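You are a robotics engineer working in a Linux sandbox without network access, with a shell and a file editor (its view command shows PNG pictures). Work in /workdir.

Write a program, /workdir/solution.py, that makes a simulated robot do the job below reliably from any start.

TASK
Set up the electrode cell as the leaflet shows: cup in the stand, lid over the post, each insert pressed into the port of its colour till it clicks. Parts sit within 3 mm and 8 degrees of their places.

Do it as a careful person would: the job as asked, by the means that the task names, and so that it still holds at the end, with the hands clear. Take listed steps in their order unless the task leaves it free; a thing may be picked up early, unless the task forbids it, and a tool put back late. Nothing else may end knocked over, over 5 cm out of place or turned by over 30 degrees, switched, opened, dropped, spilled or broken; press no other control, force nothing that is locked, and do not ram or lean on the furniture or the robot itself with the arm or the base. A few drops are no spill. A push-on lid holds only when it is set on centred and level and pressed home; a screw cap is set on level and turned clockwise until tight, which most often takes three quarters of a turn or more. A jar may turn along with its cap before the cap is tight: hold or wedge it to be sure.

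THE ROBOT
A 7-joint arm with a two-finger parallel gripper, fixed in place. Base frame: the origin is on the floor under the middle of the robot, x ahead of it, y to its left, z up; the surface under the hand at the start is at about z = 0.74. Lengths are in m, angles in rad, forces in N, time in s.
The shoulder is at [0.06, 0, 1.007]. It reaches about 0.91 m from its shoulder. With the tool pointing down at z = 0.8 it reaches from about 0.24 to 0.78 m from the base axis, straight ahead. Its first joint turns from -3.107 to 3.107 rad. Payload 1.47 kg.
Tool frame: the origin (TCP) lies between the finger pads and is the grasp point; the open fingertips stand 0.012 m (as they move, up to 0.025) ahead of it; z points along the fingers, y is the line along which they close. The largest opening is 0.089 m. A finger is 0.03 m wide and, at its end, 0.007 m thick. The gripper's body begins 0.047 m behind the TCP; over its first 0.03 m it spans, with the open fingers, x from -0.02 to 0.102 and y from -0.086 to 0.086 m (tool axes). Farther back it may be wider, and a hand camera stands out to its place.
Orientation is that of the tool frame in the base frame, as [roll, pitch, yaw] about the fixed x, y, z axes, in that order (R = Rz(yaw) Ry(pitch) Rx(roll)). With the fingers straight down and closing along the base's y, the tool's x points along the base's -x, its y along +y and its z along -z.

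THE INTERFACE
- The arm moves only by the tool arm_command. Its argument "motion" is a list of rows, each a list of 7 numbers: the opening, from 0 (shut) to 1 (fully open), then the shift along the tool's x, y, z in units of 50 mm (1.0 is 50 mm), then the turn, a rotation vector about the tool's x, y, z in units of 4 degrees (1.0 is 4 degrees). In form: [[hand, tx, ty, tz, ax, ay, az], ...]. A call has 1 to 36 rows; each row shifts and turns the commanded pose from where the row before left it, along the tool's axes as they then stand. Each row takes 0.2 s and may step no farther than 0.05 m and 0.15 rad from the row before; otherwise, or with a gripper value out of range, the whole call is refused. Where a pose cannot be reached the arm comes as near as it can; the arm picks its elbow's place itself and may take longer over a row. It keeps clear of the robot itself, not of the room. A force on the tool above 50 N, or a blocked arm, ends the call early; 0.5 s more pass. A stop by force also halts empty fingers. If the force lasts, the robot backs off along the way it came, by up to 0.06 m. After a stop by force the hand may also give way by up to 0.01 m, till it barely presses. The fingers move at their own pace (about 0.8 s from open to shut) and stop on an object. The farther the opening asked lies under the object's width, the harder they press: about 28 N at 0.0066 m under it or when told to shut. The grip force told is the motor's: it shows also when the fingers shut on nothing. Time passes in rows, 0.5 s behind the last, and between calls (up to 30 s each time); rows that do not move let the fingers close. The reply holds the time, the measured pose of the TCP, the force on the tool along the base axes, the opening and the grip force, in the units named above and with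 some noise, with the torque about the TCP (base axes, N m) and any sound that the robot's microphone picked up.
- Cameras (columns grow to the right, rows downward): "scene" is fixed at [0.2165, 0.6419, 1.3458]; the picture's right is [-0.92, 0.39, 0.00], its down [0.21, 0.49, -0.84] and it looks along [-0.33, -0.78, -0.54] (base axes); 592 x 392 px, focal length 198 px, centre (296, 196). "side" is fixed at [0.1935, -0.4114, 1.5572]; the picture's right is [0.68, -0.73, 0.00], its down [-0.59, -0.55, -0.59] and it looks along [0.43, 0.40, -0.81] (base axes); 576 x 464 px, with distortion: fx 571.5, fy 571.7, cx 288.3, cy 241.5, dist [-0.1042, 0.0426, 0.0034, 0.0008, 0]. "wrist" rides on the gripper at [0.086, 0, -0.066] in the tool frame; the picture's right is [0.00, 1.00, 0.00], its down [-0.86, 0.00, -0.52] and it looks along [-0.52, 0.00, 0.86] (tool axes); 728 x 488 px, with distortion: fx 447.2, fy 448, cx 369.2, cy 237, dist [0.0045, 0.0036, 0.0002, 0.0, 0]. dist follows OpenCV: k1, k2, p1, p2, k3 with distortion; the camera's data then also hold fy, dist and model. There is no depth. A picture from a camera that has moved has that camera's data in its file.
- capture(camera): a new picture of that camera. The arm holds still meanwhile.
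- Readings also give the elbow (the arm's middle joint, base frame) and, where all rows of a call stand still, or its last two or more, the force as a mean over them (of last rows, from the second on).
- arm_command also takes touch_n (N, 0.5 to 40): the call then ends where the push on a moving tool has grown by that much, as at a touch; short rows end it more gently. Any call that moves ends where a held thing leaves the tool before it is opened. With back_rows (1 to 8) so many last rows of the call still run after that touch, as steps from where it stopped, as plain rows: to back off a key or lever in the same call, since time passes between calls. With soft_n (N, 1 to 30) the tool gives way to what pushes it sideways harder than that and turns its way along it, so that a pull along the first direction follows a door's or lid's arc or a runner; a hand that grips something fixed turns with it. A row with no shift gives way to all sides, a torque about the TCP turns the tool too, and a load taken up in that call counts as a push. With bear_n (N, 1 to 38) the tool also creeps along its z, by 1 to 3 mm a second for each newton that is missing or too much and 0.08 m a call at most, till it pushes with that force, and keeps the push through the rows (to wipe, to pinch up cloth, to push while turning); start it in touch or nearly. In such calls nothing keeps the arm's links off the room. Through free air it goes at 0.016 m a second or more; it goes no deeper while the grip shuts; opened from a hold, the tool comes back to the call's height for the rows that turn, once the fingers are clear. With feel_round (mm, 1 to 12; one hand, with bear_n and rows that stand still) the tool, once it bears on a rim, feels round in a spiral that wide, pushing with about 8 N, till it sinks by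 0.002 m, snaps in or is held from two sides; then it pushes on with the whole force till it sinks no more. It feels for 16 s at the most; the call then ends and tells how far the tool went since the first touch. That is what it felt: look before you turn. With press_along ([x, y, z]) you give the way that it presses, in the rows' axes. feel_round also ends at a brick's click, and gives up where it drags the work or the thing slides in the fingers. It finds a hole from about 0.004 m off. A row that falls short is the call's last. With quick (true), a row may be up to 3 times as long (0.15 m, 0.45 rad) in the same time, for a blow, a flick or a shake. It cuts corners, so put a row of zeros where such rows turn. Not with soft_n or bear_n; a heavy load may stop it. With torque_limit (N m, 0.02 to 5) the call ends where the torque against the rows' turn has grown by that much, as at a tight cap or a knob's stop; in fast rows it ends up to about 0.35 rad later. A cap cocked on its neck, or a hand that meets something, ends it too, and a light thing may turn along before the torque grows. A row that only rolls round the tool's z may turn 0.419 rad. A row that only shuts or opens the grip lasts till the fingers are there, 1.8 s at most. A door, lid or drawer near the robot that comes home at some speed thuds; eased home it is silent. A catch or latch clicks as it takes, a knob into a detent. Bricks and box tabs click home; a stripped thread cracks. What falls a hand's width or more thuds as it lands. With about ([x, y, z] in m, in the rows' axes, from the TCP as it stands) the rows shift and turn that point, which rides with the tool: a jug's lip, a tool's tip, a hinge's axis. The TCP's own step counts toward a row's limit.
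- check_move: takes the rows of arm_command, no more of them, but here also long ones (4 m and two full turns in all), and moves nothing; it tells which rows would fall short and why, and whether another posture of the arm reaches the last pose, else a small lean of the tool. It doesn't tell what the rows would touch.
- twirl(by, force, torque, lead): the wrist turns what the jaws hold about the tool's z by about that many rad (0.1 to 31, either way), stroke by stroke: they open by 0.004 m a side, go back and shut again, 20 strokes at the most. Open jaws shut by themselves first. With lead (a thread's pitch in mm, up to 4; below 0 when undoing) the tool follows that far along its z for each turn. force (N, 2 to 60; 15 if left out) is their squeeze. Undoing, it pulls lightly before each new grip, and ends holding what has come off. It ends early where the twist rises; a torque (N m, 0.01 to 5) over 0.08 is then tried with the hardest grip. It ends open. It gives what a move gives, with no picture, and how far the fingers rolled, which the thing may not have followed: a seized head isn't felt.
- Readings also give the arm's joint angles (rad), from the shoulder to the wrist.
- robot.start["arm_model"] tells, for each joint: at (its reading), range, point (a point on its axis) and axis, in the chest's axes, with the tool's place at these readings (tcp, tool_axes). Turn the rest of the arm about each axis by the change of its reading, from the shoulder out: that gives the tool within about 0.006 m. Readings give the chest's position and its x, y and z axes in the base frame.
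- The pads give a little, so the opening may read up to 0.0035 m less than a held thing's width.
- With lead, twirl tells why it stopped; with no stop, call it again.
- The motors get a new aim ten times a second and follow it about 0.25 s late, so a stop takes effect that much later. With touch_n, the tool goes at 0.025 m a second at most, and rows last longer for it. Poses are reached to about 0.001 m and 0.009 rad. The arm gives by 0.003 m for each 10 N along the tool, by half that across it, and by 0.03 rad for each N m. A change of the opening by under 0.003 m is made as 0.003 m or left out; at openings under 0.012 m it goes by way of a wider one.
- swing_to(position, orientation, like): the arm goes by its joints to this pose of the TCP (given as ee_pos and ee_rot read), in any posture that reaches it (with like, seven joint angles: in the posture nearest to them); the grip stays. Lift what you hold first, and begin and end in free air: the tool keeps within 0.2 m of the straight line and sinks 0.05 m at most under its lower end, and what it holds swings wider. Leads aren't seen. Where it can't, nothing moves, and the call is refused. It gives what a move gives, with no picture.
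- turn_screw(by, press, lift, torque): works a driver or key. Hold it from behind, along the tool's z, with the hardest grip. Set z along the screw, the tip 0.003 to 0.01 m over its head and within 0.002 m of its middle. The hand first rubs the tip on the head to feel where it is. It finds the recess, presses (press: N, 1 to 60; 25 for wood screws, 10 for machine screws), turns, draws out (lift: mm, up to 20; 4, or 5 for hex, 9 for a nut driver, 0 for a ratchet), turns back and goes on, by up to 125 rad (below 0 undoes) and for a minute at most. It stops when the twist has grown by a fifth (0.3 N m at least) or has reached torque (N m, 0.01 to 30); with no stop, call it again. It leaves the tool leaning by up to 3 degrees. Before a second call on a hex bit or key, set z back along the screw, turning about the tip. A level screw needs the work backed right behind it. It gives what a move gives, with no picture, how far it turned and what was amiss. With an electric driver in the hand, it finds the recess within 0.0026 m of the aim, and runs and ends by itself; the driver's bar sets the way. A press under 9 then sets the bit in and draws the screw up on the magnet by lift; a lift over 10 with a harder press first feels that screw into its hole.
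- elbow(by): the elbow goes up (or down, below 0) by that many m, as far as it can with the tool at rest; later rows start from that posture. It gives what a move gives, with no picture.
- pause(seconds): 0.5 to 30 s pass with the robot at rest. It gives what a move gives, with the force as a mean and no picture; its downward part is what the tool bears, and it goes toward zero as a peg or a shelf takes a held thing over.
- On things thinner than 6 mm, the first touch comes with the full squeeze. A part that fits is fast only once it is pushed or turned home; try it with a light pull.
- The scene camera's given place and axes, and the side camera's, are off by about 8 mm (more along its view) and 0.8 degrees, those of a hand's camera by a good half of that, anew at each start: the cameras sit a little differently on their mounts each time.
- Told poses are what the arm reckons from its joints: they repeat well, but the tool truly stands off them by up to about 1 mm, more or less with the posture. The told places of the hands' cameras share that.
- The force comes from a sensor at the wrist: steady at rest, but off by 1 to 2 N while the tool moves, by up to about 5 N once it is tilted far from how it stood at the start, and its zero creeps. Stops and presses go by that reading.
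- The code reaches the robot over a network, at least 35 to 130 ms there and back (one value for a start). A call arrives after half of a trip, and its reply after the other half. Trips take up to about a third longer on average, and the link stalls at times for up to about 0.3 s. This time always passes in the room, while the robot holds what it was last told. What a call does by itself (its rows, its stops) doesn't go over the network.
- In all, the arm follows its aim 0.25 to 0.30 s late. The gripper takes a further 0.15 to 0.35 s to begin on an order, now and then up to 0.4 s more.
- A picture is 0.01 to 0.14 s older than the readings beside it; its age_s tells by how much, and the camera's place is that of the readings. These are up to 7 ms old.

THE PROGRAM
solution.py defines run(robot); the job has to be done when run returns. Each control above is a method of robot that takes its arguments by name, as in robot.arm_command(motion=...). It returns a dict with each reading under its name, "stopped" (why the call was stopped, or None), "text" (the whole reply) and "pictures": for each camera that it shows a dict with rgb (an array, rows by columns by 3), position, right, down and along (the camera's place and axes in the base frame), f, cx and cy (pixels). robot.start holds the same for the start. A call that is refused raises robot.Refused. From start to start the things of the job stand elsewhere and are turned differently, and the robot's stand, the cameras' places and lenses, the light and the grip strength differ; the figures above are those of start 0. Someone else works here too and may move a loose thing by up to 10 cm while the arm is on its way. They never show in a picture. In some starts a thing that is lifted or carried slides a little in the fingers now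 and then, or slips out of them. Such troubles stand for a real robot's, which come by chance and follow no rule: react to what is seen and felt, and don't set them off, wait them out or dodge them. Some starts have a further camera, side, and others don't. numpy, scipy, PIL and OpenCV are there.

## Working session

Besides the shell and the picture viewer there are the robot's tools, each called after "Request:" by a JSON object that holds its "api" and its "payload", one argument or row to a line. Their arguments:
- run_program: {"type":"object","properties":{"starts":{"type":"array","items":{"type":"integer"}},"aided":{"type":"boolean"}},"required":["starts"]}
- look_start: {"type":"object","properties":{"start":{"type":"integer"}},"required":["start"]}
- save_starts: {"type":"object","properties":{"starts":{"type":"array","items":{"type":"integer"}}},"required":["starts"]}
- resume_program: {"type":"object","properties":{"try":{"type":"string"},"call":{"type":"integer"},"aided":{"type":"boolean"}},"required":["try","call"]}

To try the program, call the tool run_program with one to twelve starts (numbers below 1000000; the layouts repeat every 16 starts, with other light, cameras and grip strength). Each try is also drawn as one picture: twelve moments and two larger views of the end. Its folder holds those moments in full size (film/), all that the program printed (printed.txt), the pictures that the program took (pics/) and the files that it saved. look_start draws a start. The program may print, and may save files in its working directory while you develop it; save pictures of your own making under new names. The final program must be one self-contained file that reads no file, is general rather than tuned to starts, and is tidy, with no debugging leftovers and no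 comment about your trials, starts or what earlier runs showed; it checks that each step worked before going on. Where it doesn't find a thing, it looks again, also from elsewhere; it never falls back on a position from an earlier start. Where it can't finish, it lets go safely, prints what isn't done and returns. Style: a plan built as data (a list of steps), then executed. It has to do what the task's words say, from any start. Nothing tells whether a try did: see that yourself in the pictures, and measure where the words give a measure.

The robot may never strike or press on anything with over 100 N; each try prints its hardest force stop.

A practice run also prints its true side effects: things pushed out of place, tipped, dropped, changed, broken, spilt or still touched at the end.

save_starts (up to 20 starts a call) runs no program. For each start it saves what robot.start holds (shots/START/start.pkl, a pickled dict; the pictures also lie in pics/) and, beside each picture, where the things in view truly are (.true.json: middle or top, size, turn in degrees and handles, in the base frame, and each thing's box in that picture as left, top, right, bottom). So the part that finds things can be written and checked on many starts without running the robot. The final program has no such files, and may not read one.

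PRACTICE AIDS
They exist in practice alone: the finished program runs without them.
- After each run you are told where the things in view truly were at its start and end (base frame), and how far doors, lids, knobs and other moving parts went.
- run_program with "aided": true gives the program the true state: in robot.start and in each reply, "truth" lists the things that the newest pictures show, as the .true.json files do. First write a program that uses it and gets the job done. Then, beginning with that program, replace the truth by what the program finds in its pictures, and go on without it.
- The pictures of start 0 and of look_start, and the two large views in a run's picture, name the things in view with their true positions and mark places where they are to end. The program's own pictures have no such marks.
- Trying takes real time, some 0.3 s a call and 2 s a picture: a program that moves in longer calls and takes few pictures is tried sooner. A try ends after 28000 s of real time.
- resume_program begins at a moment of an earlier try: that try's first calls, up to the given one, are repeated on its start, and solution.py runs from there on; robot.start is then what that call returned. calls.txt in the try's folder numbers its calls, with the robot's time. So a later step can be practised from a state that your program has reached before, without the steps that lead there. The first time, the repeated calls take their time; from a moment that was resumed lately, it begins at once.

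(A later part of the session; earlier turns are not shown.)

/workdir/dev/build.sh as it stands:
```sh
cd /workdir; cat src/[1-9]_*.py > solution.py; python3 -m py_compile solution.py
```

```bash
cd /workdir; cat src/3_arm.py
```

```text
# ---------------------------------------------------------------- the arm

FULL_OPENING = 0.0888
UPPER_ARM, FOREARM, FOREARM_SKEW = 0.2977, 0.3512, 0.2225
WRIST_BACK, WRIST_ASIDE = 0.247, 0.076
Posture = namedtuple("Posture", "spare roll bend")


def hand_axes(yaw, lean=0.0):
    """Fingers down, the camera's side toward yaw, the fingertips leaning that way by lean."""
    return turn(yaw * UP) @ turn(-lean * Y) @ np.diag([1.0, -1.0, -1.0])


def hand_boxes(opening):
    """The whole hand as boxes in the tool frame: fingers, their links, body, camera and wrist."""
    inner, back = opening / 2, fingertip(opening) - 0.05
    links = [((-0.02, 0.02), span, (-0.05, back)) for span in ((-inner - 0.042, -inner), (inner, inner + 0.042))]
    body, camera = ((-0.04, 0.04), (-0.086, 0.086), (-0.2, -0.047)), ((0, 0.104), (-0.045, 0.045), (-0.2, -0.047))
    wrist = ((-0.05, 0.05), (-0.05, 0.05), (-0.33, -0.12))
    return np.array(finger_boxes(opening) + links + [body, camera, wrist])


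def clearance(tool, boxes, points):
    """The least distance from the hand to any of these points."""
    if not len(points):
        return 1.0
    local = carry(inverse(tool), points)[:, None]
    outside = np.maximum(boxes[:, :, 0] - local, local - boxes[:, :, 1])
    return float((np.linalg.norm(np.maximum(outside, 0), axis=2) + np.minimum(outside.max(2), 0)).min())


def lowest(tool, boxes):
    """The height of the hand's lowest corner."""
    return float(tool[2, 3] + (boxes * tool[2, :3, None]).min(2).sum(1).min())


class Arm:
    """Moves the tool to poses in the base frame and keeps the latest readings."""

    def __init__(self, robot):
        self.robot, self.reading = robot, robot.start
        self.shoulder = np.add(robot.start["chest position"], robot.start["arm_model"]["point"][0])
        self.aim, self.hand, self.clicks = self.tool, 1.0, 0
        self.mount = Mount(robot.start["pictures"]["wrist"], self.tool)

    @property
    def tool(self):
        return pose(self.reading["ee_pos"], Rotation.from_euler("xyz", self.reading["ee_rot"]).as_matrix())

    @property
    def opening(self):
        return self.reading["grip_width"]

    @property
    def force(self):
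        return np.array(self.reading.get("mean force", self.reading["force"]), float)

    def look(self):
        return View(self.robot.capture(camera="wrist")["pictures"]["wrist"], self.mount, self.tool, self.opening)

    def bearing(self, point):
        return float(np.arctan2(*(point - self.shoulder)[1::-1]))

    def posture(self, tool):
        """With the elbow up: how much farther the arm could stretch, the last joint's angle, and
        the least angle between hand and forearm while the hand leans over from straight down."""
        along = tool[:3, 2]
        flange = tool[:3, 3] - WRIST_BACK * along - self.shoulder
        forearm = flange
        for _ in range(2):
            aside = unit(forearm - (forearm @ along) * along)
            wrist = flange - WRIST_ASIDE * aside
            span = np.linalg.norm(wrist)
            cosine = (span ** 2 + FOREARM ** 2 - UPPER_ARM ** 2) / (2 * span * FOREARM)
            dip = np.arccos(np.clip(cosine, -1, 1)) + FOREARM_SKEW
            forearm = turn(dip * unit(np.cross(UP, wrist))) @ wrist
        roll = np.arctan2(np.cross(aside, tool[:3, 0]) @ along, aside @ tool[:3, 0])
        bend = np.arccos((unit(np.linspace(-UP, along, 6)) @ unit(forearm)).max())
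        return Posture(UPPER_ARM + FOREARM - span, roll, bend)

    def strain(self, tool):
        """0 for an easy pose, rising toward the limits of stretch, roll and bend, 1 or more beyond them."""
        spare, roll, bend = self.posture(tool)
        return max((0.03 - spare) / 0.024, (abs(roll) - 2.3) / 0.5, (0.35 - bend) / 0.2, 0.0)

    def within_reach(self, tool, pivot):
        """The pose, tipped about the pivot as little as the arm's reach and the wrist's bend ask."""
        axis = spoke(self.bearing(pivot) - np.pi / 2)
        for tip in sorted(np.arange(-12, 18) * 0.04, key=abs):
            option = turned_about(tool, pivot, tip * axis)
            spare, _, bend = self.posture(option)
            if spare > 0.015 and bend > 0.3:
                return option
        return tool

    def viewpoint(self, point, yaw, lean, range_):
        """The tool pose that shows the point in mid-picture; yaw is counted from straight outward."""
        axes = hand_axes(self.bearing(point) + yaw, lean)
        focus = carry(self.mount.seat, np.array([0, -0.08, 1]) * range_)
        return self.within_reach(pose(point - axes @ focus, axes), point)

    def raise_elbow(self):
        with suppress(self.robot.Refused):
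            self.reading = self.robot.elbow(by=0.2)
        self.aim = self.tool

    def unwind(self):
        """Goes by the joints to the usual posture, high over the bench: elbow up, wrist bent down."""
        with suppress(self.robot.Refused):
            self.reading = self.robot.swing_to(position=[0.45, 0.0, 1.15], orientation=[np.pi, 0.0, 0.0],
                                               like=[0.0, 0.0, 0.0, 1.8, 0.0, 1.3, 0.0])
        self.aim = self.tool

    def rows_to(self, target, step):
        """Rows along the straight line, turning the way round that the last joint allows."""
        start = self.aim
        roll_now = self.reading["joint angles"][6]
        roll_then = np.clip(self.posture(target).roll + wrap(roll_now - self.posture(start).roll) / 2, -np.pi, np.pi)
        wanted = roll_then - roll_now + self.bearing(start[:3, 3]) - self.bearing(target[:3, 3])
        swing = turn_vector(turn_onto(start[:3, 2], target[:3, 2]))
        roll = wanted + wrap(heading(inverse(pose(rotation=turn(swing)) @ start) @ target) - wanted)
        shift = target[:3, 3] - start[:3, 3]
        count = max(1, int(np.ceil(max(np.linalg.norm(shift) / step, np.hypot(roll, np.linalg.norm(swing)) / 0.13))))
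        axes = [turn(swing * i / count) @ start[:3, :3] @ turn(roll * UP * i / count) for i in range(count + 1)]
        return [[self.hand, *(shift @ a / count / 0.05), *(turn_vector(a.T @ b) / np.radians(4))]
                for a, b in zip(axes, axes[1:])]

    def still(self, count):
        return [[self.hand, 0, 0, 0, 0, 0, 0]] * count

    def send(self, rows, **options):
        """Runs the rows; tells why they were stopped, if they were."""
        for first in range(0, len(rows), 36):
            motion = [[float(v) for v in row] for row in rows[first:first + 36]]
            try:
                self.reading = self.robot.arm_command(motion=motion, **options)
            except self.robot.Refused as refusal:
                raise Trouble(f"a move was refused: {refusal}") from refusal
            self.clicks += any(sound in str(self.reading.get("heard")) for sound in ("snap", "click"))
            if self.reading["stopped"] or "out of reach" in self.reading["text"]:
                self.aim = self.tool
                return self.reading["stopped"] or "out of reach"
        return None

    def move(self, target, step=0.04, **options):
        """Moves in a straight line; tells why it did not arrive, if it did not."""
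        stop = self.send(self.rows_to(target, step) + self.still(2), **options)
        if stop is None:
            self.aim = target
        return stop

    def go(self, target, step=0.04):
        """Moves through free air and corrects what is left; it is trouble not to arrive."""
        for _ in range(3):
            stop = self.move(target, step) if self.aim is not target else None
            if stop and "reach" not in stop:
                raise Trouble(f"the hand was stopped on its way: {stop}")
            if distance(self.tool, target) < 0.0015 and angle_between(self.tool, target) < 0.012:
                self.aim = halfway(target, self.tool)
                return
            self.aim = self.tool
        if distance(self.tool, target) > 0.004 or angle_between(self.tool, target) > 0.03:
            raise OutOfReach("the hand did not get to its place")

    def feel_to(self, target, force, step=0.004):
        """Moves slowly; tells whether it met something on the way."""
        start = self.aim
        stop = self.move(target, step, touch_n=force)
        if stop and "as was asked" not in stop:
            raise Trouble(f"the hand was stopped on its way: {stop}")
        if stop and angle_between(start, target) < 0.002:
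            way = unit(target[:3, 3] - start[:3, 3])
            self.aim = shifted(start, way * ((self.tool[:3, 3] - start[:3, 3]) @ way))
        return stop is not None

    def press(self, rest, force, depth):
        """Pushes straight down in small steps, without side load, till a click, that force or that depth."""
        start, clicks = self.tool, self.clicks
        for _ in range(40):
            load, drift = self.force - rest, self.tool[:3, 3] - start[:3, 3]
            if self.clicks > clicks or load[2] > force or -drift[2] > depth:
                return
            aside = (0.0002 * load - 0.4 * drift) * (1, 1, 0)
            if self.move(shifted(self.aim, aside - 0.001 * UP)):
                return

    def grip(self, opening):
        self.hand = float(np.clip(opening / FULL_OPENING, 0, 1))
        self.send(self.still(3))
```

```bash
cd /workdir; sed -n 1,360p src/4_job.py
```

```text
# ---------------------------------------------------------------- how each part is handled
# body: convex sets of points; rest_z: the height of its origin where it is kept; width: as
# the jaws read it; opening: the jaws round it; top, floor: the fingers take it between these
# heights, as deep as one of depths; twists: the ways the jaws may face, None for any; lift:
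# what draws it clear; hovers: the heights over its seat from which the aim is checked.

Part = namedtuple("Part", "body rest_z width opening top floor depths twists lift hovers",
                  defaults=[None] * 8)
ALL_ROUND = np.arange(24) * np.pi / 12
LEANS = (0, 0.15, 0.3, 0.45, 0.6, -0.15, -0.3)
PRESS_OPENING, PRESS_FORCE = 0.006, 44


def plate_points():
    side = np.linspace(-PLATE_HALF, PLATE_HALF, 12)
    return box(side, side + PLATE_SHIFT, (0,))


def insert_part(insert):
    body = [rod(HEAD_RADIUS, 0, insert.head), rod(0.002, insert.head, insert.head + insert.pin),
            rod(insert.stem_radius, -insert.stem, 0)]
    return Part(body, BENCH_Z + RACK_HEIGHT, 0.013, 0.021, insert.head, 0.002, (0.020, 0.016, 0.012, 0.009),
                None, insert.stem + 0.015, (insert.stem + 0.008,))


PARTS = {
    "stand": Part([plate_points(), rod(RING_OUTER, 0, RING_HEIGHT), rod(POST_RADIUS, 0, POST_HEIGHT, POST_OFFSET * Y)],
                  BENCH_Z + PLATE_HEIGHT),
    "cup": Part([rod(CUP_RADIUS, -CUP_HEIGHT, 0)], BENCH_Z + BOARD_HEIGHT + CUP_HEIGHT,
                0.055, 0.072, 0, -0.045, (0.024,), None, 0.04, (0.11, 0.033)),
    "lid": Part([np.vstack([rod(LID_RADIUS, -LID_HEIGHT, 0), rod(TAB_RADIUS, -LID_FLANGE, 0, POST_OFFSET * Y)])],
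                BENCH_Z + BOARD_HEIGHT + LID_HEIGHT, 0.058, 0.072, 0, -0.0165, (0.015, 0.012, 0.010, 0.008),
                [side + off for side in (np.pi / 2, -np.pi / 2) for off in (0, 0.2, -0.2, 0.38, -0.38)],
                0.04, (0.035,)),
    **{colour: insert_part(insert) for colour, insert in INSERTS.items()},
}

# A fallen part is first carried to a free spot, then taken again there and turned with the hand.
# middle, end: where along it the fingertips go for the one and the other; lean: of the hand before
# the turn; gap: from the fingertips to the floor; swing: the turn after which it is let go.
Rescue = namedtuple("Rescue", "middle end lean gap opening swing")
RESCUES = {
    "cup": Rescue(-0.035, -0.025, -0.35, 0.013, 0.08, np.pi / 2),
    "lid": Rescue(0, -0.011, -0.45, 0.001, 0.076, 1.85),
    **{colour: Rescue(part.head / 2, part.head + 0.003, 0, 0.001, 0.03, None) for colour, part in INSERTS.items()},
}


def grips_of(part):
    """Each way to hold a part, as the tool's pose in the part's frame, with a cost."""
    fingers, grips = np.array(finger_boxes(part.width)), []
    for twist, lean, depth in itertools.product(part.twists or (0,), LEANS, part.depths):
        axes = hand_axes(twist, lean)
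        behind = fingertip(part.width) - depth / 2 * np.cos(lean)
        grip = pose((part.top - depth / 2) * UP - behind * axes[:, 2], axes)
        if lowest(grip, fingers) >= part.floor:
            askew = abs(np.cos(twist)) if part.twists else 0
            grips.append((grip, 2 * abs(lean) + askew + 0.35 * (part.depths[0] / depth - 1) ** 2))
    return sorted(grips, key=lambda option: option[1])


def grip_on_fallen(name, along, axes):
    """The tool's pose in a fallen part's frame, fingertips that far along it and just over the floor."""
    width = PARTS[name].width
    tool = pose(along * X - (fingertip(width) - 0.005) * axes[:, 2], axes)
    return inverse(lying(name)) @ shifted(tool, (RESCUES[name].gap - lowest(tool, np.array(finger_boxes(width)))) * UP)


def presses_of(insert):
    """Each way to set the fingertips on an insert's head, astride its pin; leaning, they use a corner."""
    presses = []
    for lean in (0, 0.15, 0.3, 0.45):
        axes = hand_axes(0, lean)
        touch = np.array([-0.013 * (lean > 0), 0, fingertip(PRESS_OPENING)])
        presses.append((pose(insert.head * UP - axes @ touch, axes), 3 * lean))
    return presses


def facings(name, frame, grip):
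    """The tool poses of a grip on a part in this pose: all round it, if it is round."""
    return [frame @ spun(spin) @ grip for spin in ((0,) if PARTS[name].twists else ALL_ROUND)]


def hides(points, target, eye):
    """Whether any of these points, well above the target, lies by the line of sight to it."""
    offsets = points[points[:, 2] > target[2] + 0.012] - target
    return bool((np.linalg.norm(np.cross(offsets, unit(eye - target)), axis=1) < 0.007).any())


def penalty(share):
    """The cost of using up this share of a margin."""
    return max(share, 0) ** 2 + 20 * max(share - 1, 0)


def cheapest(options, near):
    """The tool pose of least cost, with some liking for one that is turned as near is."""
    def total(option):
        angle = angle_between(option[0], near)
        return option[1] + 0.05 * angle + min(angle, 0.1)

    return min(options, key=total)[0]


def is_sideways(tool):
    return tool[2, 2] > -0.7


# ---------------------------------------------------------------- what is known of the parts

# Places on the bench to look at when a part is missing: x, y and the camera's yaw.
LOOKOUTS = [(0.62, 0.33, 0), (0.66, 0.07, 0), (0.65, -0.19, 0), (0.70, -0.32, 0.9), (0.72, 0.0, 1.2), (0.68, 0.3, -1.2),
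            (0.52, 0.48, -0.9), (0.38, 0.3, -1.2), (0.42, 0.05, 0), (0.4, -0.2, 1.2), (0.48, -0.42, 0)]
ABOVE_ALL = BENCH_Z + 0.2


class Bench:
    """Keeps track of the parts by the wrist camera, and moves the hand among them."""

    def __init__(self, robot):
        self.arm = Arm(robot)
        self.where, self.fell, self.seated = {}, {}, []
        self.rack, self.refuted, self.blocked = np.zeros((0, 3)), [], []
        self.held = self.grasp = self.hold = None
        self.felt = False

    def body(self, name):
        frame = self.arm.tool @ self.hold if name == self.held else self.where[name]
        return [carry(frame, points) for points in PARTS[name].body]

    def outline(self, name):
        if name == "stand":
            return partial(stand_outline, empty="cup" not in self.seated)
        if name == "lid":
            return partial(lid_outline, filled=self.seated)
        return cup_outline if name == "cup" else partial(head_outline, name)

    def seat(self, name):
        """The pose in which a part belongs."""
        if name in INSERTS:
            return self.where["lid"] @ port(name)
        stand = self.where["stand"]
        if name == "cup":
            return pose(carry(stand, CUP_HEIGHT * UP))
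        place = np.array([*self.where["cup"][:2, 3], stand[2, 3] + CUP_HEIGHT + LID_FLANGE])
        post = carry(stand, POST_OFFSET * Y) - place
        return shifted(spun(np.arctan2(-post[0], post[1])), place)

    def riders(self, name):
        """The seated parts that stand on this one."""
        if name == "stand":
            return self.seated
        return self.seated[self.seated.index(name) + 1:] if name in self.seated and name not in INSERTS else []

    # ---- seeing

    def unhidden(self, name, view):
        """The view without the pixels in which a held or seated part stands before this one."""
        bodies = [points for rider in self.riders(name) if rider != "cup" for points in self.body(rider)[:2]]
        return view.behind(bodies + (self.body(self.held) if self.held else []))

    def track(self, name, view):
        """Fits an upright part near where it was last seen."""
        if name not in self.where or has_fallen(self.where[name]):
            return None
        spread = {"stand": UPRIGHT, "cup": ROUND, "lid": FREE}.get(name, STANDING)
        sightings = [fit([view], self.outline(name), self.where[name], spread, reaches)
                     for reaches in ((3, 2, 2), (9, 5, 3, 2))]
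        note("track", name, *sightings)
        return best_of(sightings, 0.55, {"stand": 60, "lid": 100}.get(name, 35))

    def search(self, name, view):
        """Looks for a part anywhere in the picture; one that has been lost may also lie fallen."""
        finder = {"stand": partial(find_stand, outline=self.outline("stand")), "cup": find_cup,
                  "lid": find_lid}.get(name) or partial(find_standing, colour=name)
        lost, heights = name in self.fell and name != "stand", [PARTS[name].rest_z]
        if lost:
            heights.append(self.seat(name)[2, 3])
        if name in INSERTS and "lid" in self.where and not lost:
            view = view.behind(self.body("lid"))

        def best(sightings):
            return best_of([s for s in sightings if s and not any(
                other == name and distance(s.frame, frame) < 0.015 for other, frame in self.refuted)], 0, 0)

        seen = best(finder(view, z) for z in heights)
        if lost and not seen:
            floors = [BENCH_Z + 0.002] + (heights if name in INSERTS else [])
            seen = next(filter(None, (best(find_fallen(view, floor, name)) for floor in floors)), None)
        return seen

    def sight(self, name, view):
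        """Looks for a part in one picture and notes where it is; tells whether it was there."""
        seen = self.track(name, self.unhidden(name, view))
        if name in self.seated:
            if not seen and self.sight("stand", view):
                seen = self.track(name, self.unhidden(name, view))
        elif not seen or seen.support < 0.8:
            found = self.search(name, self.unhidden(name, view))
            seen = best_of(filter(None, [seen, found]), 0.65, 0) or found
            note("search", name, seen)
        if not seen:
            return False
        for rider in self.riders(name) if name != "cup" else []:
            self.where[rider] = seen.frame @ inverse(self.where[name]) @ self.where[rider]
        self.where[name] = seen.frame
        return True

    def look_at(self, x, y, yaw):
        self.travel(self.raised(self.arm.viewpoint(np.array([x, y, BENCH_Z]), yaw, 0.45, 0.42), ABOVE_ALL))
        return self.arm.look()

    def locate(self, name):
        """Finds a part round its last place, else anywhere on the bench. Gives the view."""
        place = self.where.get(name, self.fell.get(name))
        last = [] if place is None else [(*place[:2, 3], yaw) for yaw in (0, 1.4, -1.4)]
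        for lookout in last + LOOKOUTS:
            view = self.look_at(*lookout)
            if self.sight(name, view):
                return view
        self.refuted.clear()
        if name in self.where:
            self.fell[name] = place
        raise Trouble(f"the {name} was not found")

    def measure_hold(self, view):
        """Sees how the held part sits in the fingers: as it was grasped, unless it has plainly slid or swung."""
        name, tool = self.held, self.arm.tool
        if not self.still_holding():
            raise Trouble(f"the {name} has left the fingers")
        if name in INSERTS:
            place = (tool @ self.hold)[:3, 3]
            view = view.behind([self.body(other)[0] for other in self.riders("lid")
                                if (self.where[other][:3, 3] - place) @ tool[:3, 0] > 0])
        outline = partial(insert_outline, name) if name in INSERTS else self.outline(name)
        firm, loose = {"cup": (ROUND, ROUND), "lid": (FREE, FREE)}.get(name, (HELD, SLID))
        grasped = tool @ self.grasp
        seen = fit([view], outline, grasped, firm, (4, 2, 2), slack=1.6)
        slid = [shifted(grasped, -fall * UP) for fall in ([0] if self.felt else np.arange(-0.006, 0.018, 0.0015))]
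        swung = [turned_about(guess, carry(tool, 0.015 * UP), pitch * tool[:3, 1])
                 for guess in slid[::4] for pitch in np.arange(-0.5, 0.51, 0.05)]
        for lead, guesses, spread, reaches in ((0.1, slid, firm, (3, 2, 2)),
                                               (0.12 if self.felt else 0.28, swung, loose, (7, 4, 2))):
            if seen.support < min(1 - lead, 0.85):
                other = max((fit([view], outline, guess, spread, reaches, slack=1.6) for guess in guesses),
                            key=lambda s: s.support)
                note("slid?", seen, other)
                if other.support > max(seen.support + lead, 0.65):
                    seen, self.grasp = other, inverse(tool) @ other.frame
        note("hold", name, "moved", *_change(tool @ self.hold, seen.frame), seen._replace(frame=inverse(tool) @ seen.frame))
        if seen.support > 0.55:
            self.hold = inverse(tool) @ seen.frame

    def still_holding(self):
        if self.held and self.arm.opening < PARTS[self.held].width - 0.005:
            self.lose(self.held)
        return self.held is not None

    def lose(self, name):
        self.fell[name], self.held = self.arm.tool, None
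        del self.where[name]

    # ---- moving

    def obstacles(self, without=None):
        points = [points for name in self.where if name not in (without, self.held) for points in self.body(name)]
        return np.vstack(points + [self.rack])

    def bottom(self, tool):
        """The lowest point of the hand and what it holds, at this pose."""
        points = [box(*ranges) for ranges in hand_boxes(self.arm.opening)]
        if self.held:
            points += [carry(self.hold, part) for part in PARTS[self.held].body]
        points = carry(tool, np.vstack(points))
        return points[np.argmin(points[:, 2])]

    def raised(self, tool, z):
        """The pose lifted till nothing hangs below z, and tipped if the reach asks it."""
        for _ in range(2):
            rise = z - self.bottom(tool)[2]
            if rise < 0.001:
                break
            tool = shifted(tool, rise * UP)
            tool = self.arm.within_reach(tool, self.bottom(tool))
        return tool

    def safe_height(self, start, target):
        """How high the hand and its load have to pass between these poses."""
        way, points = (target - start)[:2, 3], self.obstacles()
        if is_sideways(start) or is_sideways(target):
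            return points[:, 2].max() + 0.05
        offsets = points[:, :2] - start[:2, 3]
        apart = np.linalg.norm(offsets - np.outer(np.clip(offsets @ way / (way @ way + 1e-9), 0, 1), way), axis=1)
        tops = points[:, 2] + np.where(apart < 0.09, 0.018, np.where(apart < 0.14, -0.02, -1))
        return tops.max(initial=BENCH_Z + 0.06)

    def travel(self, target, height=0.0):
        """Goes up, over whatever is near the way, and feels its way down to the target."""
        arm, start, step = self.arm, self.arm.aim, 0.025 if self.held else 0.04
        if np.linalg.norm((target - start)[:2, 3]) > 0.01 or angle_between(start, target) > 0.1:
            height = max(height, self.safe_height(start, target))
            over = self.raised(start, height)
            if over is not start:
                arm.go(over, step)
            arm.go(self.raised(target, height), step)
        above = arm.aim
        if above[2, 3] - target[2, 3] > 0.004 and arm.feel_to(target, 8, 0.005):
            self.blocked.append(target)
            arm.go(above, step)
            raise Trouble("something is in the hand's way")
        arm.go(target, step)

    # ---- choosing poses: each ways_to... gives tool poses with their costs

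    def rated(self, tools, opening, lift, without, watched=None):
        """Rates tool poses by the arm's strain, the room round the hand and the view of a watched point."""
        boxes, points = hand_boxes(opening), self.obstacles(without)
        near = np.linalg.norm(points[:, :2] - tools[0][:2, 3], axis=1) < (0.35 if is_sideways(tools[0]) else 0.16)
        points = points[near]

        def cost(tool):
            strain = max(self.arm.strain(tool), self.arm.strain(shifted(tool, lift * UP)))
            gap = min(clearance(tool, boxes, points), lowest(tool, boxes[6:]) - BENCH_Z)
            tried = sum(np.exp(-(angle_between(tool, other) / 0.5) ** 2) for other in self.blocked
                        if np.linalg.norm((tool - other)[:2, 3]) < 0.04)
            hidden = watched is not None and hides(points, watched, (tool @ self.arm.mount.seat)[:3, 3] + lift * UP)
            from_behind = max(-tool[0, 2] - 0.3, 0)
            return (penalty(strain) + penalty((0.006 - gap) / 0.0045) + 0.3 * penalty(1 - gap / 0.025) + 4 * tried
                    + 0.8 * hidden + 10 * from_behind)

        return [(tool, cost(tool)) for tool in tools]

    def ways_to_place(self, name, grip=None):
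        part, seat = PARTS[name], self.seat(name)
        tools = facings(name, seat, inverse(self.hold) if grip is None else grip)
        return self.rated(tools, part.opening, part.hovers[-1], name, seat[:3, 3] if name in INSERTS else None)

    def ways_to_pick(self, name):
        """Grips are rated both where the part is and where it has to go."""
        part, frame, options = PARTS[name], self.where[name], []
        if has_fallen(frame):
            return self.ways_to_rescue(name)
        for grip, cost in grips_of(part):
            if options and cost > min(total for _, total in options) + 0.2:
                break
            cost += min(there for _, there in self.ways_to_place(name, grip))
            options += [(tool, cost + here)
                        for tool, here in self.rated(facings(name, frame, grip), part.opening, max(part.lift, 0.05), name)]
        return options

    def ways_to_rescue(self, name):
        rescue, frame = RESCUES[name], self.where[name]
        if self.at_work_spot(name):
            return [(frame @ grip_on_fallen(name, rescue.end, hand_axes(0, rescue.lean)), 0)]
        tips = [0 * X, *(size * way for size in (0.15, 0.3) for way in spoke(np.arange(8) * np.pi / 4))]
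        choices = list(itertools.product(tips, (0, np.pi)))
        tools = [frame @ grip_on_fallen(name, rescue.middle, turn(tip) @ hand_axes(twist)) for tip, twist in choices]
        return [(tool, cost + 3 * np.linalg.norm(tip))
                for (tool, cost), (tip, _) in zip(self.rated(tools, rescue.opening, 0.05, name), choices)]
```

```bash
cd /workdir; sed -n 361,700p src/4_job.py; cat src/9_dev.py; cat dev/x_drop.py
```

```text
    def ways_to_press(self, colour):
        return [(tool, cost + here) for press, cost in presses_of(INSERTS[colour])
                for tool, here in self.rated(facings(colour, self.seat(colour), press), PRESS_OPENING, 0.035, colour)]

    def work_spot(self, name):
        """A free place on the bench before the row of parts; its x points to the robot's right."""
        x = min(self.where["stand"][0, 3] - 0.22, self.obstacles(name)[:, 0].min() - 0.11)
        return shifted(spun(-np.pi / 2), (max(x, 0.33), 0.15, BENCH_Z))

    def at_work_spot(self, name):
        off = inverse(self.work_spot(name)) @ self.where[name] @ inverse(lying(name))
        return np.linalg.norm(off[:2, 3]) < 0.07 and abs(off[2, 3]) < 0.006 and angle_between(off, np.eye(4)) < 0.5

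    def approach(self, names, ways, back, known=False):
        """Brings the hand to back() short of the best of ways(), till a last look confirms that pose.

        What the hand hides from there is looked at from above instead; known tells that this was done.
        """
        arm, name = self.arm, names[0]
        goal = cheapest(ways(), arm.aim)
        for _ in range(8):
            fallen = has_fallen(self.where[name])
            self.travel(shifted(goal, back()), ABOVE_ALL * fallen)
            view = arm.look()
            if self.held:
                self.measure_hold(view)
            if not self.sight(name, view) and (fallen or not known):
                self.refuted += [(name, self.where[name])] * fallen
                view, known = self.locate(name), True
            for other in names[1:]:
                self.sight(other, view)
            goal = cheapest(ways(), goal)
            hover = shifted(goal, back())
            note("approach", names, 1000 * (hover - arm.tool)[:3, 3], np.degrees(angle_between(hover, arm.tool)), goal, arm.posture(goal), min(c for _, c in ways()))
            if distance(hover, arm.tool) < 0.003 + 0.003 * fallen and angle_between(hover, arm.tool) < 0.03 + 0.05 * fallen:
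                arm.move(hover)
                return goal
        raise Trouble(f"the {name} is seen in ever other places")


# ---------------------------------------------------------------- the job

# Views of the lid for calibration: yaw, lean, range and how far beside the lid the camera aims.
CALIBRATION_VIEWS = [(0, 0.3, 0.3, 0.13), (1.3, 0.65, 0.23, 0), (2.2, -0.2, 0.24, 0), (0, 0.6, 0.23, 0),
                     (0, 0.05, 0.22, 0), (-2.2, -0.2, 0.24, 0), (-1.3, 0.65, 0.23, 0), (0, 0.3, 0.3, -0.13)]
# Where a part is tried in turn when it does not go in: ahead of its seat and aside, as the jaws face.
TRIED_OFFSETS = [0 * X, 0 * X, *(0.0025 * spoke(np.radians([0, 180, 60, 240, 120, 300]))), 0.005 * X, -0.005 * X]


class Job(Bench):
    """The actions on the parts."""

    def __init__(self, robot):
        super().__init__(robot)
        self.clicked = []

    # ---- handling

    def pick(self, name):
        arm, part, rescue = self.arm, PARTS[name], RESCUES[name]
        if name not in self.where:
            self.locate(name)

        def back():
            return 0.05 * (UP if has_fallen(self.where[name]) else self.where[name][:3, 2])

        def opening():
            return rescue.opening if has_fallen(self.where[name]) else part.opening

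        arm.grip(opening())
        goal = self.approach([name], partial(self.ways_to_pick, name), back)
        hover, fallen = shifted(goal, back()), has_fallen(self.where[name])
        if abs(arm.opening - opening()) > 0.003:
            arm.grip(opening())
        if not (self.feel_for_floor(name, goal) if fallen and name != "cup" else not arm.feel_to(goal, 4)):
            self.blocked.append(goal)
            arm.go(hover)
            raise Trouble(f"the hand met something on its way to the {name}")
        arm.grip(0)
        if abs(arm.opening - part.width) > 0.004:
            self.blocked.append(goal)
            self.refuted.append((name, self.where[name]))
            arm.grip(opening())
            arm.go(hover)
            raise Trouble(f"the fingers did not close on the {name}")
        hold = inverse(arm.tool) @ self.where[name]
        if not part.twists:
            across, along = np.copysign(1, hold[1, 1]) * Y, unit(hold[:3, 2] * (1, 0, 1))
            hold[:3, :3] = np.column_stack([np.cross(across, along), across, along])
        hold[1, 3] = 0
        self.held, self.grasp, self.hold, self.felt = name, hold, hold, False
        arm.go(shifted(arm.aim, (0.04 if fallen else part.lift) * UP), 0.01)
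        if not fallen or name in INSERTS and self.at_work_spot(name):
            self.measure_hold(arm.look())

    def feel_for_floor(self, name, goal):
        """Sets the open fingertips on what a fallen part lies on and backs off; tells whether that was near."""
        arm, rescue = self.arm, RESCUES[name]
        closing = fingertip(PARTS[name].width) - fingertip(arm.opening)
        met = arm.feel_to(shifted(goal, -0.015 * UP), 3, 0.003)
        rise = (rescue.gap + closing * -goal[2, 2]) * met
        off = arm.tool[2, 3] + rise - goal[2, 3]
        note("floor", name, met, 1000 * off, arm.force)
        if off > 0.012:
            return False
        self.where[name] = shifted(self.where[name], off * UP)
        arm.move(shifted(arm.aim, rise * UP))
        return True

    def let_go(self, opening, away):
        """Takes the load off the held part, opens and draws away from it."""
        arm, name = self.arm, self.held
        arm.move(shifted(arm.aim, (arm.tool[2, 3] - arm.aim[2, 3]) * UP))
        in_port = name in INSERTS and name in self.seated
        self.where[name], self.held = self.seat(name) if in_port else arm.tool @ self.hold, None
        arm.grip(opening)
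        arm.go(shifted(arm.aim, away), 0.01)

    def set_down(self, frame, opening):
        """Sets the held part on the bench, turned as this frame."""
        goal = frame @ inverse(self.hold)
        goal = shifted(goal, (BENCH_Z - self.bottom(goal)[2]) * UP)
        self.travel(shifted(goal, 0.02 * UP), ABOVE_ALL - 0.06)
        met = self.arm.feel_to(shifted(goal, -0.012 * UP), 3, 0.003)
        note("set down", self.held, met, 1000 * (self.arm.tool - goal)[:3, 3], self.arm.posture(goal))
        self.let_go(opening, -0.06 * goal[:3, 2])

    def fetch(self, name):
        """Takes a part so that it can go into its place; one that has fallen is righted first."""
        rescue = RESCUES[name]
        for _ in range(6):
            if self.held != name:
                self.pick(name)
            if not has_fallen(self.where[name]):
                return
            spot = self.work_spot(name)
            if not self.at_work_spot(name):
                self.set_down(spot @ lying(name), rescue.opening)
            elif name in INSERTS:
                return
            else:
                self.set_down(spot @ pose(rotation=turn(-rescue.swing * Y)) @ lying(name), FULL_OPENING)
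                self.lose(name)
        raise Trouble(f"the {name} could not be righted")

    def lower(self, goal):
        """Lowers the held part toward its seat; tells whether it came to rest there."""
        arm, rest, clicks = self.arm, self.arm.force, self.arm.clicks
        for _ in range(4):
            met = arm.feel_to(shifted(arm.aim, (goal[2, 3] - 0.015 - arm.aim[2, 3]) * UP), 3.5, 0.003)
            before = arm.tool
            note("lower", 1000 * (arm.tool - goal)[:3, 3], met)
            if met:
                arm.press(rest, 8, 0.003)
            note("lower", 1000 * (arm.tool - goal)[:3, 3], arm.force - rest)
            if not met or arm.clicks > clicks or before[2, 3] - arm.tool[2, 3] < 0.002:
                break
        return met and arm.tool[2, 3] - goal[2, 3] < (0.008 if self.held in INSERTS else 0.004)

    def take_touch(self):
        """An insert's tip has met the lid beside its port: that tells how far down it sits in the fingers."""
        frame = self.arm.tool @ self.hold
        gap = carry(frame, -INSERTS[self.held].stem * UP)[2] - self.where["lid"][2, 3]
        note("touch", gap * 1000)
        if abs(gap) < 0.012:
            self.grasp = self.hold = inverse(self.arm.tool) @ shifted(frame, -gap * UP)
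            self.felt = True

    def place(self, name):
        arm, part, bases = self.arm, PARTS[name], {"cup": ["stand"], "lid": ["stand", "cup"]}.get(name, ["lid"])
        for number, offset in enumerate(TRIED_OFFSETS):
            for height in part.hovers[-1:] if number else part.hovers:
                goal = self.approach(bases, partial(self.ways_to_place, name), lambda: height * UP, number > 0)
            goal = shifted(goal, turn(heading(goal) * UP) @ offset)
            hover, clicks = shifted(goal, height * UP), arm.clicks
            if offset.any():
                arm.move(hover)
            if self.lower(goal):
                self.seated.append(name)
                self.clicked += [name] * (arm.clicks > clicks)
                return self.let_go(part.opening, 0.05 * UP)
            if name in INSERTS:
                self.take_touch()
            arm.go(hover, 0.01)
        raise Trouble(f"the {name} does not go into its place")

    def in_place(self, name):
        """Looks whether the cup or the lid sits as it should."""
        view = self.arm.look()
        seen = self.sight(name, view if self.sight("stand", view) else self.locate("stand"))
        off = inverse(self.seat(name)) @ self.where[name]
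        note("in place", name, seen, *_change(np.eye(4), off))
        return (seen and np.linalg.norm(off[:3, 3]) < 0.003 and tilt(off) < 0.06
                and (name == "cup" or abs(heading(off)) < 0.1))

    def take_stock(self, views):
        for name in PARTS:
            seen = best_of(filter(None, [self.search(name, view) for view in views]), 0, 0)
            note("stock", name, seen)
            if seen:
                self.where[name] = seen.frame

    def calibrate_camera(self):
        arm, views, lids, told = self.arm, [], [], self.arm.mount.seat
        for yaw, lean, range_, beside in CALIBRATION_VIEWS:
            point = self.where["lid"][:3, 3]
            self.travel(arm.viewpoint(point + beside * spoke(arm.bearing(point) + np.pi / 2), yaw, lean, range_))
            view = arm.look()
            if self.sight("lid", view):
                views.append(view)
                lids.append(self.where["lid"])
        seen = calibrate(views, lids) if len(views) >= 6 else None
        note("mount", inverse(told) @ arm.mount.seat, seen)
        if not seen or seen.support < 0.6:
            arm.mount.seat = told
            raise Trouble("the views of the lid do not agree")
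        return seen.frame

    # ---- the steps

    def get_bearings(self):
        """Finds all parts and, on the lid, how the camera sits on the hand."""
        self.arm.raise_elbow()
        views = [self.look_at(*lookout) for lookout in LOOKOUTS[:3]]
        self.take_stock(views)
        if "lid" not in self.where:
            self.locate("lid")
        lid = self.calibrate_camera()
        self.take_stock(views)
        self.where["lid"] = lid
        for name in PARTS:
            if name not in self.where:
                self.locate(name)
        first, last = self.where["black"][:3, 3], self.where["green"][:3, 3]
        steps = box(np.linspace(-0.17, 1.17, 20), (-0.1, 0, 0.1), (0,))
        self.rack = first - 0.01 * UP + steps @ np.array([last - first, np.cross(UP, last - first), UP])

    def put(self, name):
        """Puts a part in its place."""
        if name not in self.seated:
            self.fetch(name)
            self.place(name)
        if name not in INSERTS and not self.in_place(name):
            self.seated.remove(name)
            self.lose(name)
            raise Trouble(f"the {name} does not sit as it should")

    def press_home(self, colour):
        """Presses a seated insert with the fingertips till it clicks."""
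        arm = self.arm
        self.put(colour)
        if colour in self.clicked:
            return
        arm.grip(PRESS_OPENING)
        goal = self.approach(["lid"], partial(self.ways_to_press, colour), lambda: 0.035 * UP)
        hover, rest, clicks = shifted(goal, 0.035 * UP), arm.force, arm.clicks
        met = arm.feel_to(shifted(goal, -0.005 * UP), 3.5, 0.003)
        note("press", colour, 1000 * (arm.tool - goal)[:3, 3], met)
        if met and arm.tool[2, 3] - goal[2, 3] < 0.008:
            arm.press(rest, PRESS_FORCE, 0.01)
        note("press", colour, 1000 * (arm.tool - goal)[:3, 3], arm.force - rest, arm.clicks - clicks)
        arm.go(hover, 0.01)
        if not met:
            self.seated.remove(colour)
            self.lose(colour)
        if arm.clicks == clicks:
            raise Trouble(f"the {colour} insert did not click")
        self.clicked.append(colour)

    def withdraw(self):
        """Takes the hand clear and has a last look at the cell."""
        self.arm.grip(FULL_OPENING)
        self.look_at(*self.where["stand"][:2, 3], 0)
        if not self.in_place("lid"):
            raise Trouble("the lid is not seen in its place")

    # ---- after trouble

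    def regroup(self, trouble):
        self.still_holding()
        if isinstance(trouble, OutOfReach):
            with suppress(Trouble):
                self.arm.go(self.raised(self.arm.aim, ABOVE_ALL))
            if self.bottom(self.arm.tool)[2] > ABOVE_ALL - 0.02:
                self.arm.unwind()

    def give_up(self):
        """Sets a held part down, where it was taken from or else on the bench, and takes the hand clear."""
        arm, name = self.arm, self.held
        if self.still_holding():
            part, frame = PARTS[name], self.where[name]
            if has_fallen(frame):
                self.set_down(self.work_spot(name) @ lying(name), RESCUES[name].opening)
            else:
                goal = cheapest(self.rated(facings(name, frame, inverse(self.hold)), part.opening, part.lift, name), arm.aim)
                self.travel(shifted(goal, part.lift * UP))
                arm.feel_to(shifted(goal, -0.015 * UP), 3.5, 0.003)
                self.let_go(part.opening, 0.05 * UP)
        arm.go(self.raised(arm.aim, ABOVE_ALL))


Step = namedtuple("Step", "goal action arguments")
PLAN = [
    Step("parts found and camera calibrated", Job.get_bearings, ()),
    Step("cup in the stand", Job.put, ("cup",)),
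    Step("lid over the post", Job.put, ("lid",)),
    *[step for colour in INSERTS for step in (Step(f"{colour} insert in its port", Job.put, (colour,)),
                                              Step(f"{colour} insert clicked home", Job.press_home, (colour,)))],
    Step("hand clear and cell checked", Job.withdraw, ()),
]
TRIES = 6


def run(robot):
    job = Job(robot)
    for number, step in enumerate(PLAN):
        for _ in range(TRIES):
            try:
                step.action(job, *step.arguments)
                print(f"done: {step.goal}")
                break
            except Trouble as trouble:
                print(f"{step.goal}: {trouble}")
                job.regroup(trouble)
        else:
            print("not done: " + "; ".join(left.goal for left in PLAN[number:]))
            with suppress(Trouble):
                job.give_up()
            return


# ---- dev only
import pickle as _pickle
_LOG = []
_N = [0]
_OUT = []
def _fmt(a):
    if isinstance(a, Sighting):
        f = a.frame
        return f"[{f[0,3]*1000:.1f} {f[1,3]*1000:.1f} {f[2,3]*1000:.1f}] h{np.degrees(heading(f)):.1f} z[{f[0,2]:.3f} {f[1,2]:.3f}] s{a.support:.2f}/{a.count}"
    if isinstance(a, np.ndarray) and a.shape == (4, 4): return _fmt(Sighting(a, 0, 0))[:-8]
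    if isinstance(a, (np.ndarray, tuple)): return "(" + " ".join(f"{x:.2f}" if abs(x) > .05 else f"{x:.3f}" for x in a) + ")"
    if isinstance(a, float): return f"{a:.3f}"
    return str(a)
def _change(a, b):
    c = inverse(a) @ b
    return 1000 * c[:3, 3], np.degrees(turn_vector(c[:3, :3]))
def note(*a): _OUT.append(f"#{_N[0]} " + " ".join(_fmt(x) for x in a))
_print = print
def print(*a):
    _OUT.append(f"#{_N[0]} >>> " + " ".join(map(str, a)))
    if not str(a[0]).startswith("done"): _print(f"#{_N[0]}", *a)
_KNOWN = ('stopped', 'text', 't', 'ee_pos', 'ee_rot', 'force', 'torque', 'grip_width', 'finger_force', 'joint angles', 'elbow', "joints allow a turn about the tool's z of", 'chest position', 'chest axes', 'truth', 'pictures', 'stops so far', 'mean force', 'taken')
class _Spy:
    def __init__(s, robot): s._r = robot; s.start = robot.start; s.Refused = robot.Refused; s.last = robot.start; s.mount = None
    def __getattr__(s, name):
        f = getattr(s._r, name)
        def call(**kw):
            r = _drop(s, f, name, kw) or f(**kw); _N[0] += 1
            _LOG.append((name, kw, {k: v for k, v in r.items() if k != 'pictures'}))
            if name == 'capture':
                d = dict(r["pictures"][kw['camera']]); d.update(ee_pos=s.last['ee_pos'], ee_rot=s.last['ee_rot'], grip_width=s.last['grip_width'], seat=_JOB[0].arm.mount.seat, truth=r.get('truth'),
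                    job={k: copy.deepcopy(v) for k, v in vars(_JOB[0]).items() if k != 'arm' and isinstance(v, (dict, list, set, str, np.ndarray, type(None)))})
                d['rgb'] = cv2.imencode('.png', d['rgb'])[1]
                _pickle.dump(d, open(f"v{_N[0]:03d}.pkl", "wb"))
            elif 'ee_pos' in r:
                s.last = r
                extra = {k: str(v)[:70] for k, v in r.items() if k not in _KNOWN}
                _OUT.append(f"  .{_N[0]} t{r['t']} {name[:5]} {len(kw.get('motion', []))} {[f'{k}={v}' for k, v in kw.items() if k != 'motion'] or ''} p{r['ee_pos']} F{r.get('mean force', r['force'])} w{r['grip_width']} g{r['finger_force']} j7 {r['joint angles'][6]} {extra or ''}")
            return r
        return call
_JOB = []
_RNG = np.random.default_rng()
_DROPS = {}   # part -> metres of carrying after which the fingers open
_GONE = [0.0]
def _drop(s, f, name, kw):
    job = _JOB[0] if _JOB else None
    if name != 'arm_command' or job is None or job.held not in _DROPS: _GONE[0] = 0.0 if name == 'arm_command' else _GONE[0]; return None
    rows = kw['motion']
    for i, row in enumerate(rows):
        _GONE[0] += 0.05 * np.linalg.norm(row[1:4])
        if _GONE[0] > _DROPS[job.held]:
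            del _DROPS[job.held]; w = (job.arm.opening + 0.008) / 0.0888
            f(motion=rows[:max(i, 1)] + [[w] + r[1:] for r in rows[max(i, 1):i + 3]] + [[w, 0, 0, 0, 0, 0, 0]] * 2)
            r = dict(f(motion=[[0, 0, 0, 0, 0, 0, 0]] * 3)); r['stopped'] = 'practice drop'; _N[0] += 1
            note("DROP", job.held, r['ee_pos']); return r
_init = Job.__init__
def _init2(self, robot): _JOB.append(self); _init(self, robot)
Job.__init__ = _init2
_run = run
def run(robot):
    try: globals().get('_dev_run', _run)(_Spy(robot))
    finally:
        _pickle.dump(_LOG, open("log.pkl", "wb")); open("notes.txt", "w").write("\n".join(_OUT) + "\n")

def _plan_drops():
    kind = _RNG.choice(_KINDS)
    for name in kind.split('+'):
        _DROPS[name] = _RNG.uniform(*{'cup': (.08, .3), 'lid': (.13, .3)}.get(name, (.1, .22) if name != 'black' else (.1, .3)))
    note("PLANNED", dict(_DROPS))
    last = kind.split('+')[-1]
    del PLAN[max(i for i, s in enumerate(PLAN) if s.arguments == (last,)) + 1:]
def _dev_run(robot): _plan_drops(); _run(robot)
```

```bash
cd /workdir; sh dev/build.sh; grep -n "note(" src/[1-4]_*.py | wc -l; cat dev/stats.py; cat dev/ov.py; cat dev/lib.py; cat dev/t_fallen.py; cat dev/ed.py
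```

```text
15
import sys,glob,re,collections,numpy as np
S=collections.defaultdict(list)
for r in sorted(glob.glob('/workdir/runs/'+sys.argv[1])):
    held=None; out=[]; low=[]
    for l in open(r+'/notes.txt'):
        if l.startswith('  .'): continue
        m=re.match(r'#\d+ hold (\w+) moved .* s([\d.]+)/',l)
        if m: held=m[1]; S[held,'hold'].append(float(m[2]))
        m=re.match(r'#\d+ lower \((\S+) (\S+) (\S+)\) \((\S+) (\S+) (\S+)\)',l)
        if m: low.append(list(map(float,m.groups())))
        m=re.match(r'#\d+ press (\w+) \((\S+) (\S+) (\S+)\) \((\S+) (\S+) (\S+)\) (\d)',l)
        if m: out.append(f"P{float(m[7]):.0f}{'' if m[8]=='1' else '!'}"); S[held,'pz'].append(float(m[4]))
        if '>>> done' in l and low:
            out.append(held[:3]+':'+','.join(f"{x[2]:.0f}" for x in low)); S[held,'fx'].append(np.hypot(*low[-1][3:5])); S[held,'z'].append(low[-1][2]); low=[]
        elif '>>>' in l and 'done:' not in l: out.append('<<'+l.split('>>> ')[1].strip()[:90]+'>>')
    print(r.split('_start')[1],' '.join(out))
if len(sys.argv)>2:
  for k in sorted(S): print(k,np.round(np.percentile(S[k],[0,50,100]),2))
import sys; sys.path.insert(0,'/workdir/dev')
from lib import *
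def load(run,n):
    f=glob.glob(f'/workdir/runs/{run}/v{n:03d}.pkl')[0]; d=pickle.load(open(f,'rb')); return pkl_view(f),d['job'],d.get('truth')
def tile(ims,cols,out='/tmp/a.png'):
    h=max(i.shape[0] for i in ims); w=max(i.shape[1] for i in ims)
    ims=[cv2.copyMakeBorder(i,0,h-i.shape[0],0,w-i.shape[1],cv2.BORDER_CONSTANT) for i in ims]
    while len(ims)%cols: ims.append(np.zeros_like(ims[0]))
    cv2.imwrite(out,np.vstack([np.hstack(ims[i:i+cols]) for i in range(0,len(ims),cols)]))
import sys,pickle,json,time,glob,os
sys.path.insert(0,'/workdir/dev')
from mont import mont
for _f in sorted(glob.glob('/workdir/src/[1-8]_*.py')): exec(compile(open(_f).read(),_f,'exec'))
def tool_of(r): return pose(r['ee_pos'],Rotation.from_euler('xyz',r['ee_rot']).as_matrix())
def start_view(s,mount=None):
    d=pickle.load(open(f'/workdir/shots/{s}/start.pkl','rb'))
    T={}
    for c in ['scene','side','wrist']:
        f=f'/workdir/shots/{s}/pics/000_{c}.true.json'
        if os.path.exists(f):
            for t in json.load(open(f))['things']: T[t['name']]=t
    return View(d['pictures']['wrist'],mount or Mount(d['pictures']['wrist'],tool_of(d)),tool_of(d),d['grip_width']),T
def note(*a): pass
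def _change(a,b): return ()
def pkl_view(f,mount=None):
    d=pickle.load(open(f,'rb'))
    if d['rgb'].ndim<3: d['rgb']=cv2.imdecode(d['rgb'],1)
    if mount is None:
        mount=Mount(d,tool_of(d)); mount.seat=d['seat'] if 'seat' in d else mount.seat@d['mount']
    return View(d,mount,tool_of(d),d['grip_width'])
def draw(view,items,S=1,crop=None,mask=True):
    im=np.clip(view.image[:,:,::-1],0,255).astype(np.uint8)
    if mask:
        cs,_=cv2.findContours(view.clear,cv2.RETR_LIST,cv2.CHAIN_APPROX_NONE)
    lo=np.zeros(2,int); pts=[]
    for outline,frame in items:
        p,q,n,ok=find_edges(view,outline,frame,2); uv=view.project(carry(frame,p))
        pts.append((uv,ok&(np.abs(((uv-q)*n).sum(1))<0.9)))
    if crop is True:
        a=np.vstack([u for u,_ in pts]); lo=np.maximum(a.min(0).astype(int)-25,0); hi=a.max(0).astype(int)+25; im=im[lo[1]:hi[1],lo[0]:hi[0]]
    elif crop is not None:
        lo=np.array(crop[:2]); im=im[crop[1]:crop[3],crop[0]:crop[2]]
    im=cv2.resize(im,None,fx=S,fy=S,interpolation=cv2.INTER_CUBIC)
    if mask: cv2.polylines(im,[((c-lo+.5)*S).astype(np.int32) for c in cs],True,(255,255,0),1)
    for uv,ok in pts:
        for p,o in zip((uv-lo+.5)*S-.5,ok): cv2.circle(im,tuple(np.round(p).astype(int)),1,(0,255,0) if o else (255,0,255),-1)
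    return im
from ov import *
T={'011_start32':dict(cup=(.655,.054),lid=(.525,.089)),'007_start3':dict(lid=(.746,.053)),'011_start38':dict(lid=(.591,-.102)),
'011_start34':dict(black=(.651,.113),blue=(.343,.335),green=(.468,.028)),'011_start35':dict(black=(.804,-.23),yellow=(.786,-.216),blue=(.541,-.122)),
'011_start36':dict(yellow=(.748,-.072),red=(.571,-.082),blue=(.703,-.045),green=(.807,.243))}

which=sys.argv[1].split(',')
for run,things in T.items():
    fs=sorted(glob.glob(f'/workdir/runs/{run}/v*.pkl')); fs=fs[-9:] if '007' not in run else fs[21:28]
    if '38' in run: fs=fs[-3:]
    for name in which:
        out=[]
        for f in fs:
            v=pkl_view(f); t=time.time()
            s=best_of(find_fallen(v,.742,name),0,0)
            vis=name in things and v.sees(v.project(np.array([*things[name],.75])))
            mid=None if s is None else carry(s.frame,(-.035 if name=='cup' else (INSERTS[name].head+INSERTS[name].pin-INSERTS[name].stem)/2 if name in INSERTS else 0)*UP)
            ok=s is not None and name in things and np.linalg.norm(mid[:2]-things[name])<.02
            if s is None: out.append('-' if not vis else 'MISS')
            else: out.append(f"{s.support:.2f}"+(f"/h{np.degrees(np.arctan2(*s.frame[1::-1,1 if name=='lid' else 2])):.0f}z{s.frame[2,3]*1e3-740:.0f}" if ok else 'F'+'!'*int(vis)))
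        print(run[-7:],name,' '.join(out),f'{time.time()-t:.1f}s')
G,V,A,J=['/workdir/src/1_geometry.py','/workdir/src/2_vision.py','/workdir/src/3_arm.py','/workdir/src/4_job.py']
def sub(f,*pairs):
    s=open(f).read()
    for a,b in pairs:
        assert s.count(a)==1,(f,a,s.count(a))
        s=s.replace(a,b)
    open(f,'w').write(s)
def between(f,a,b,new):
    s=open(f).read(); i=s.index(a); j=s.index(b,i); open(f,'w').write(s[:i]+new+s[j:])
```

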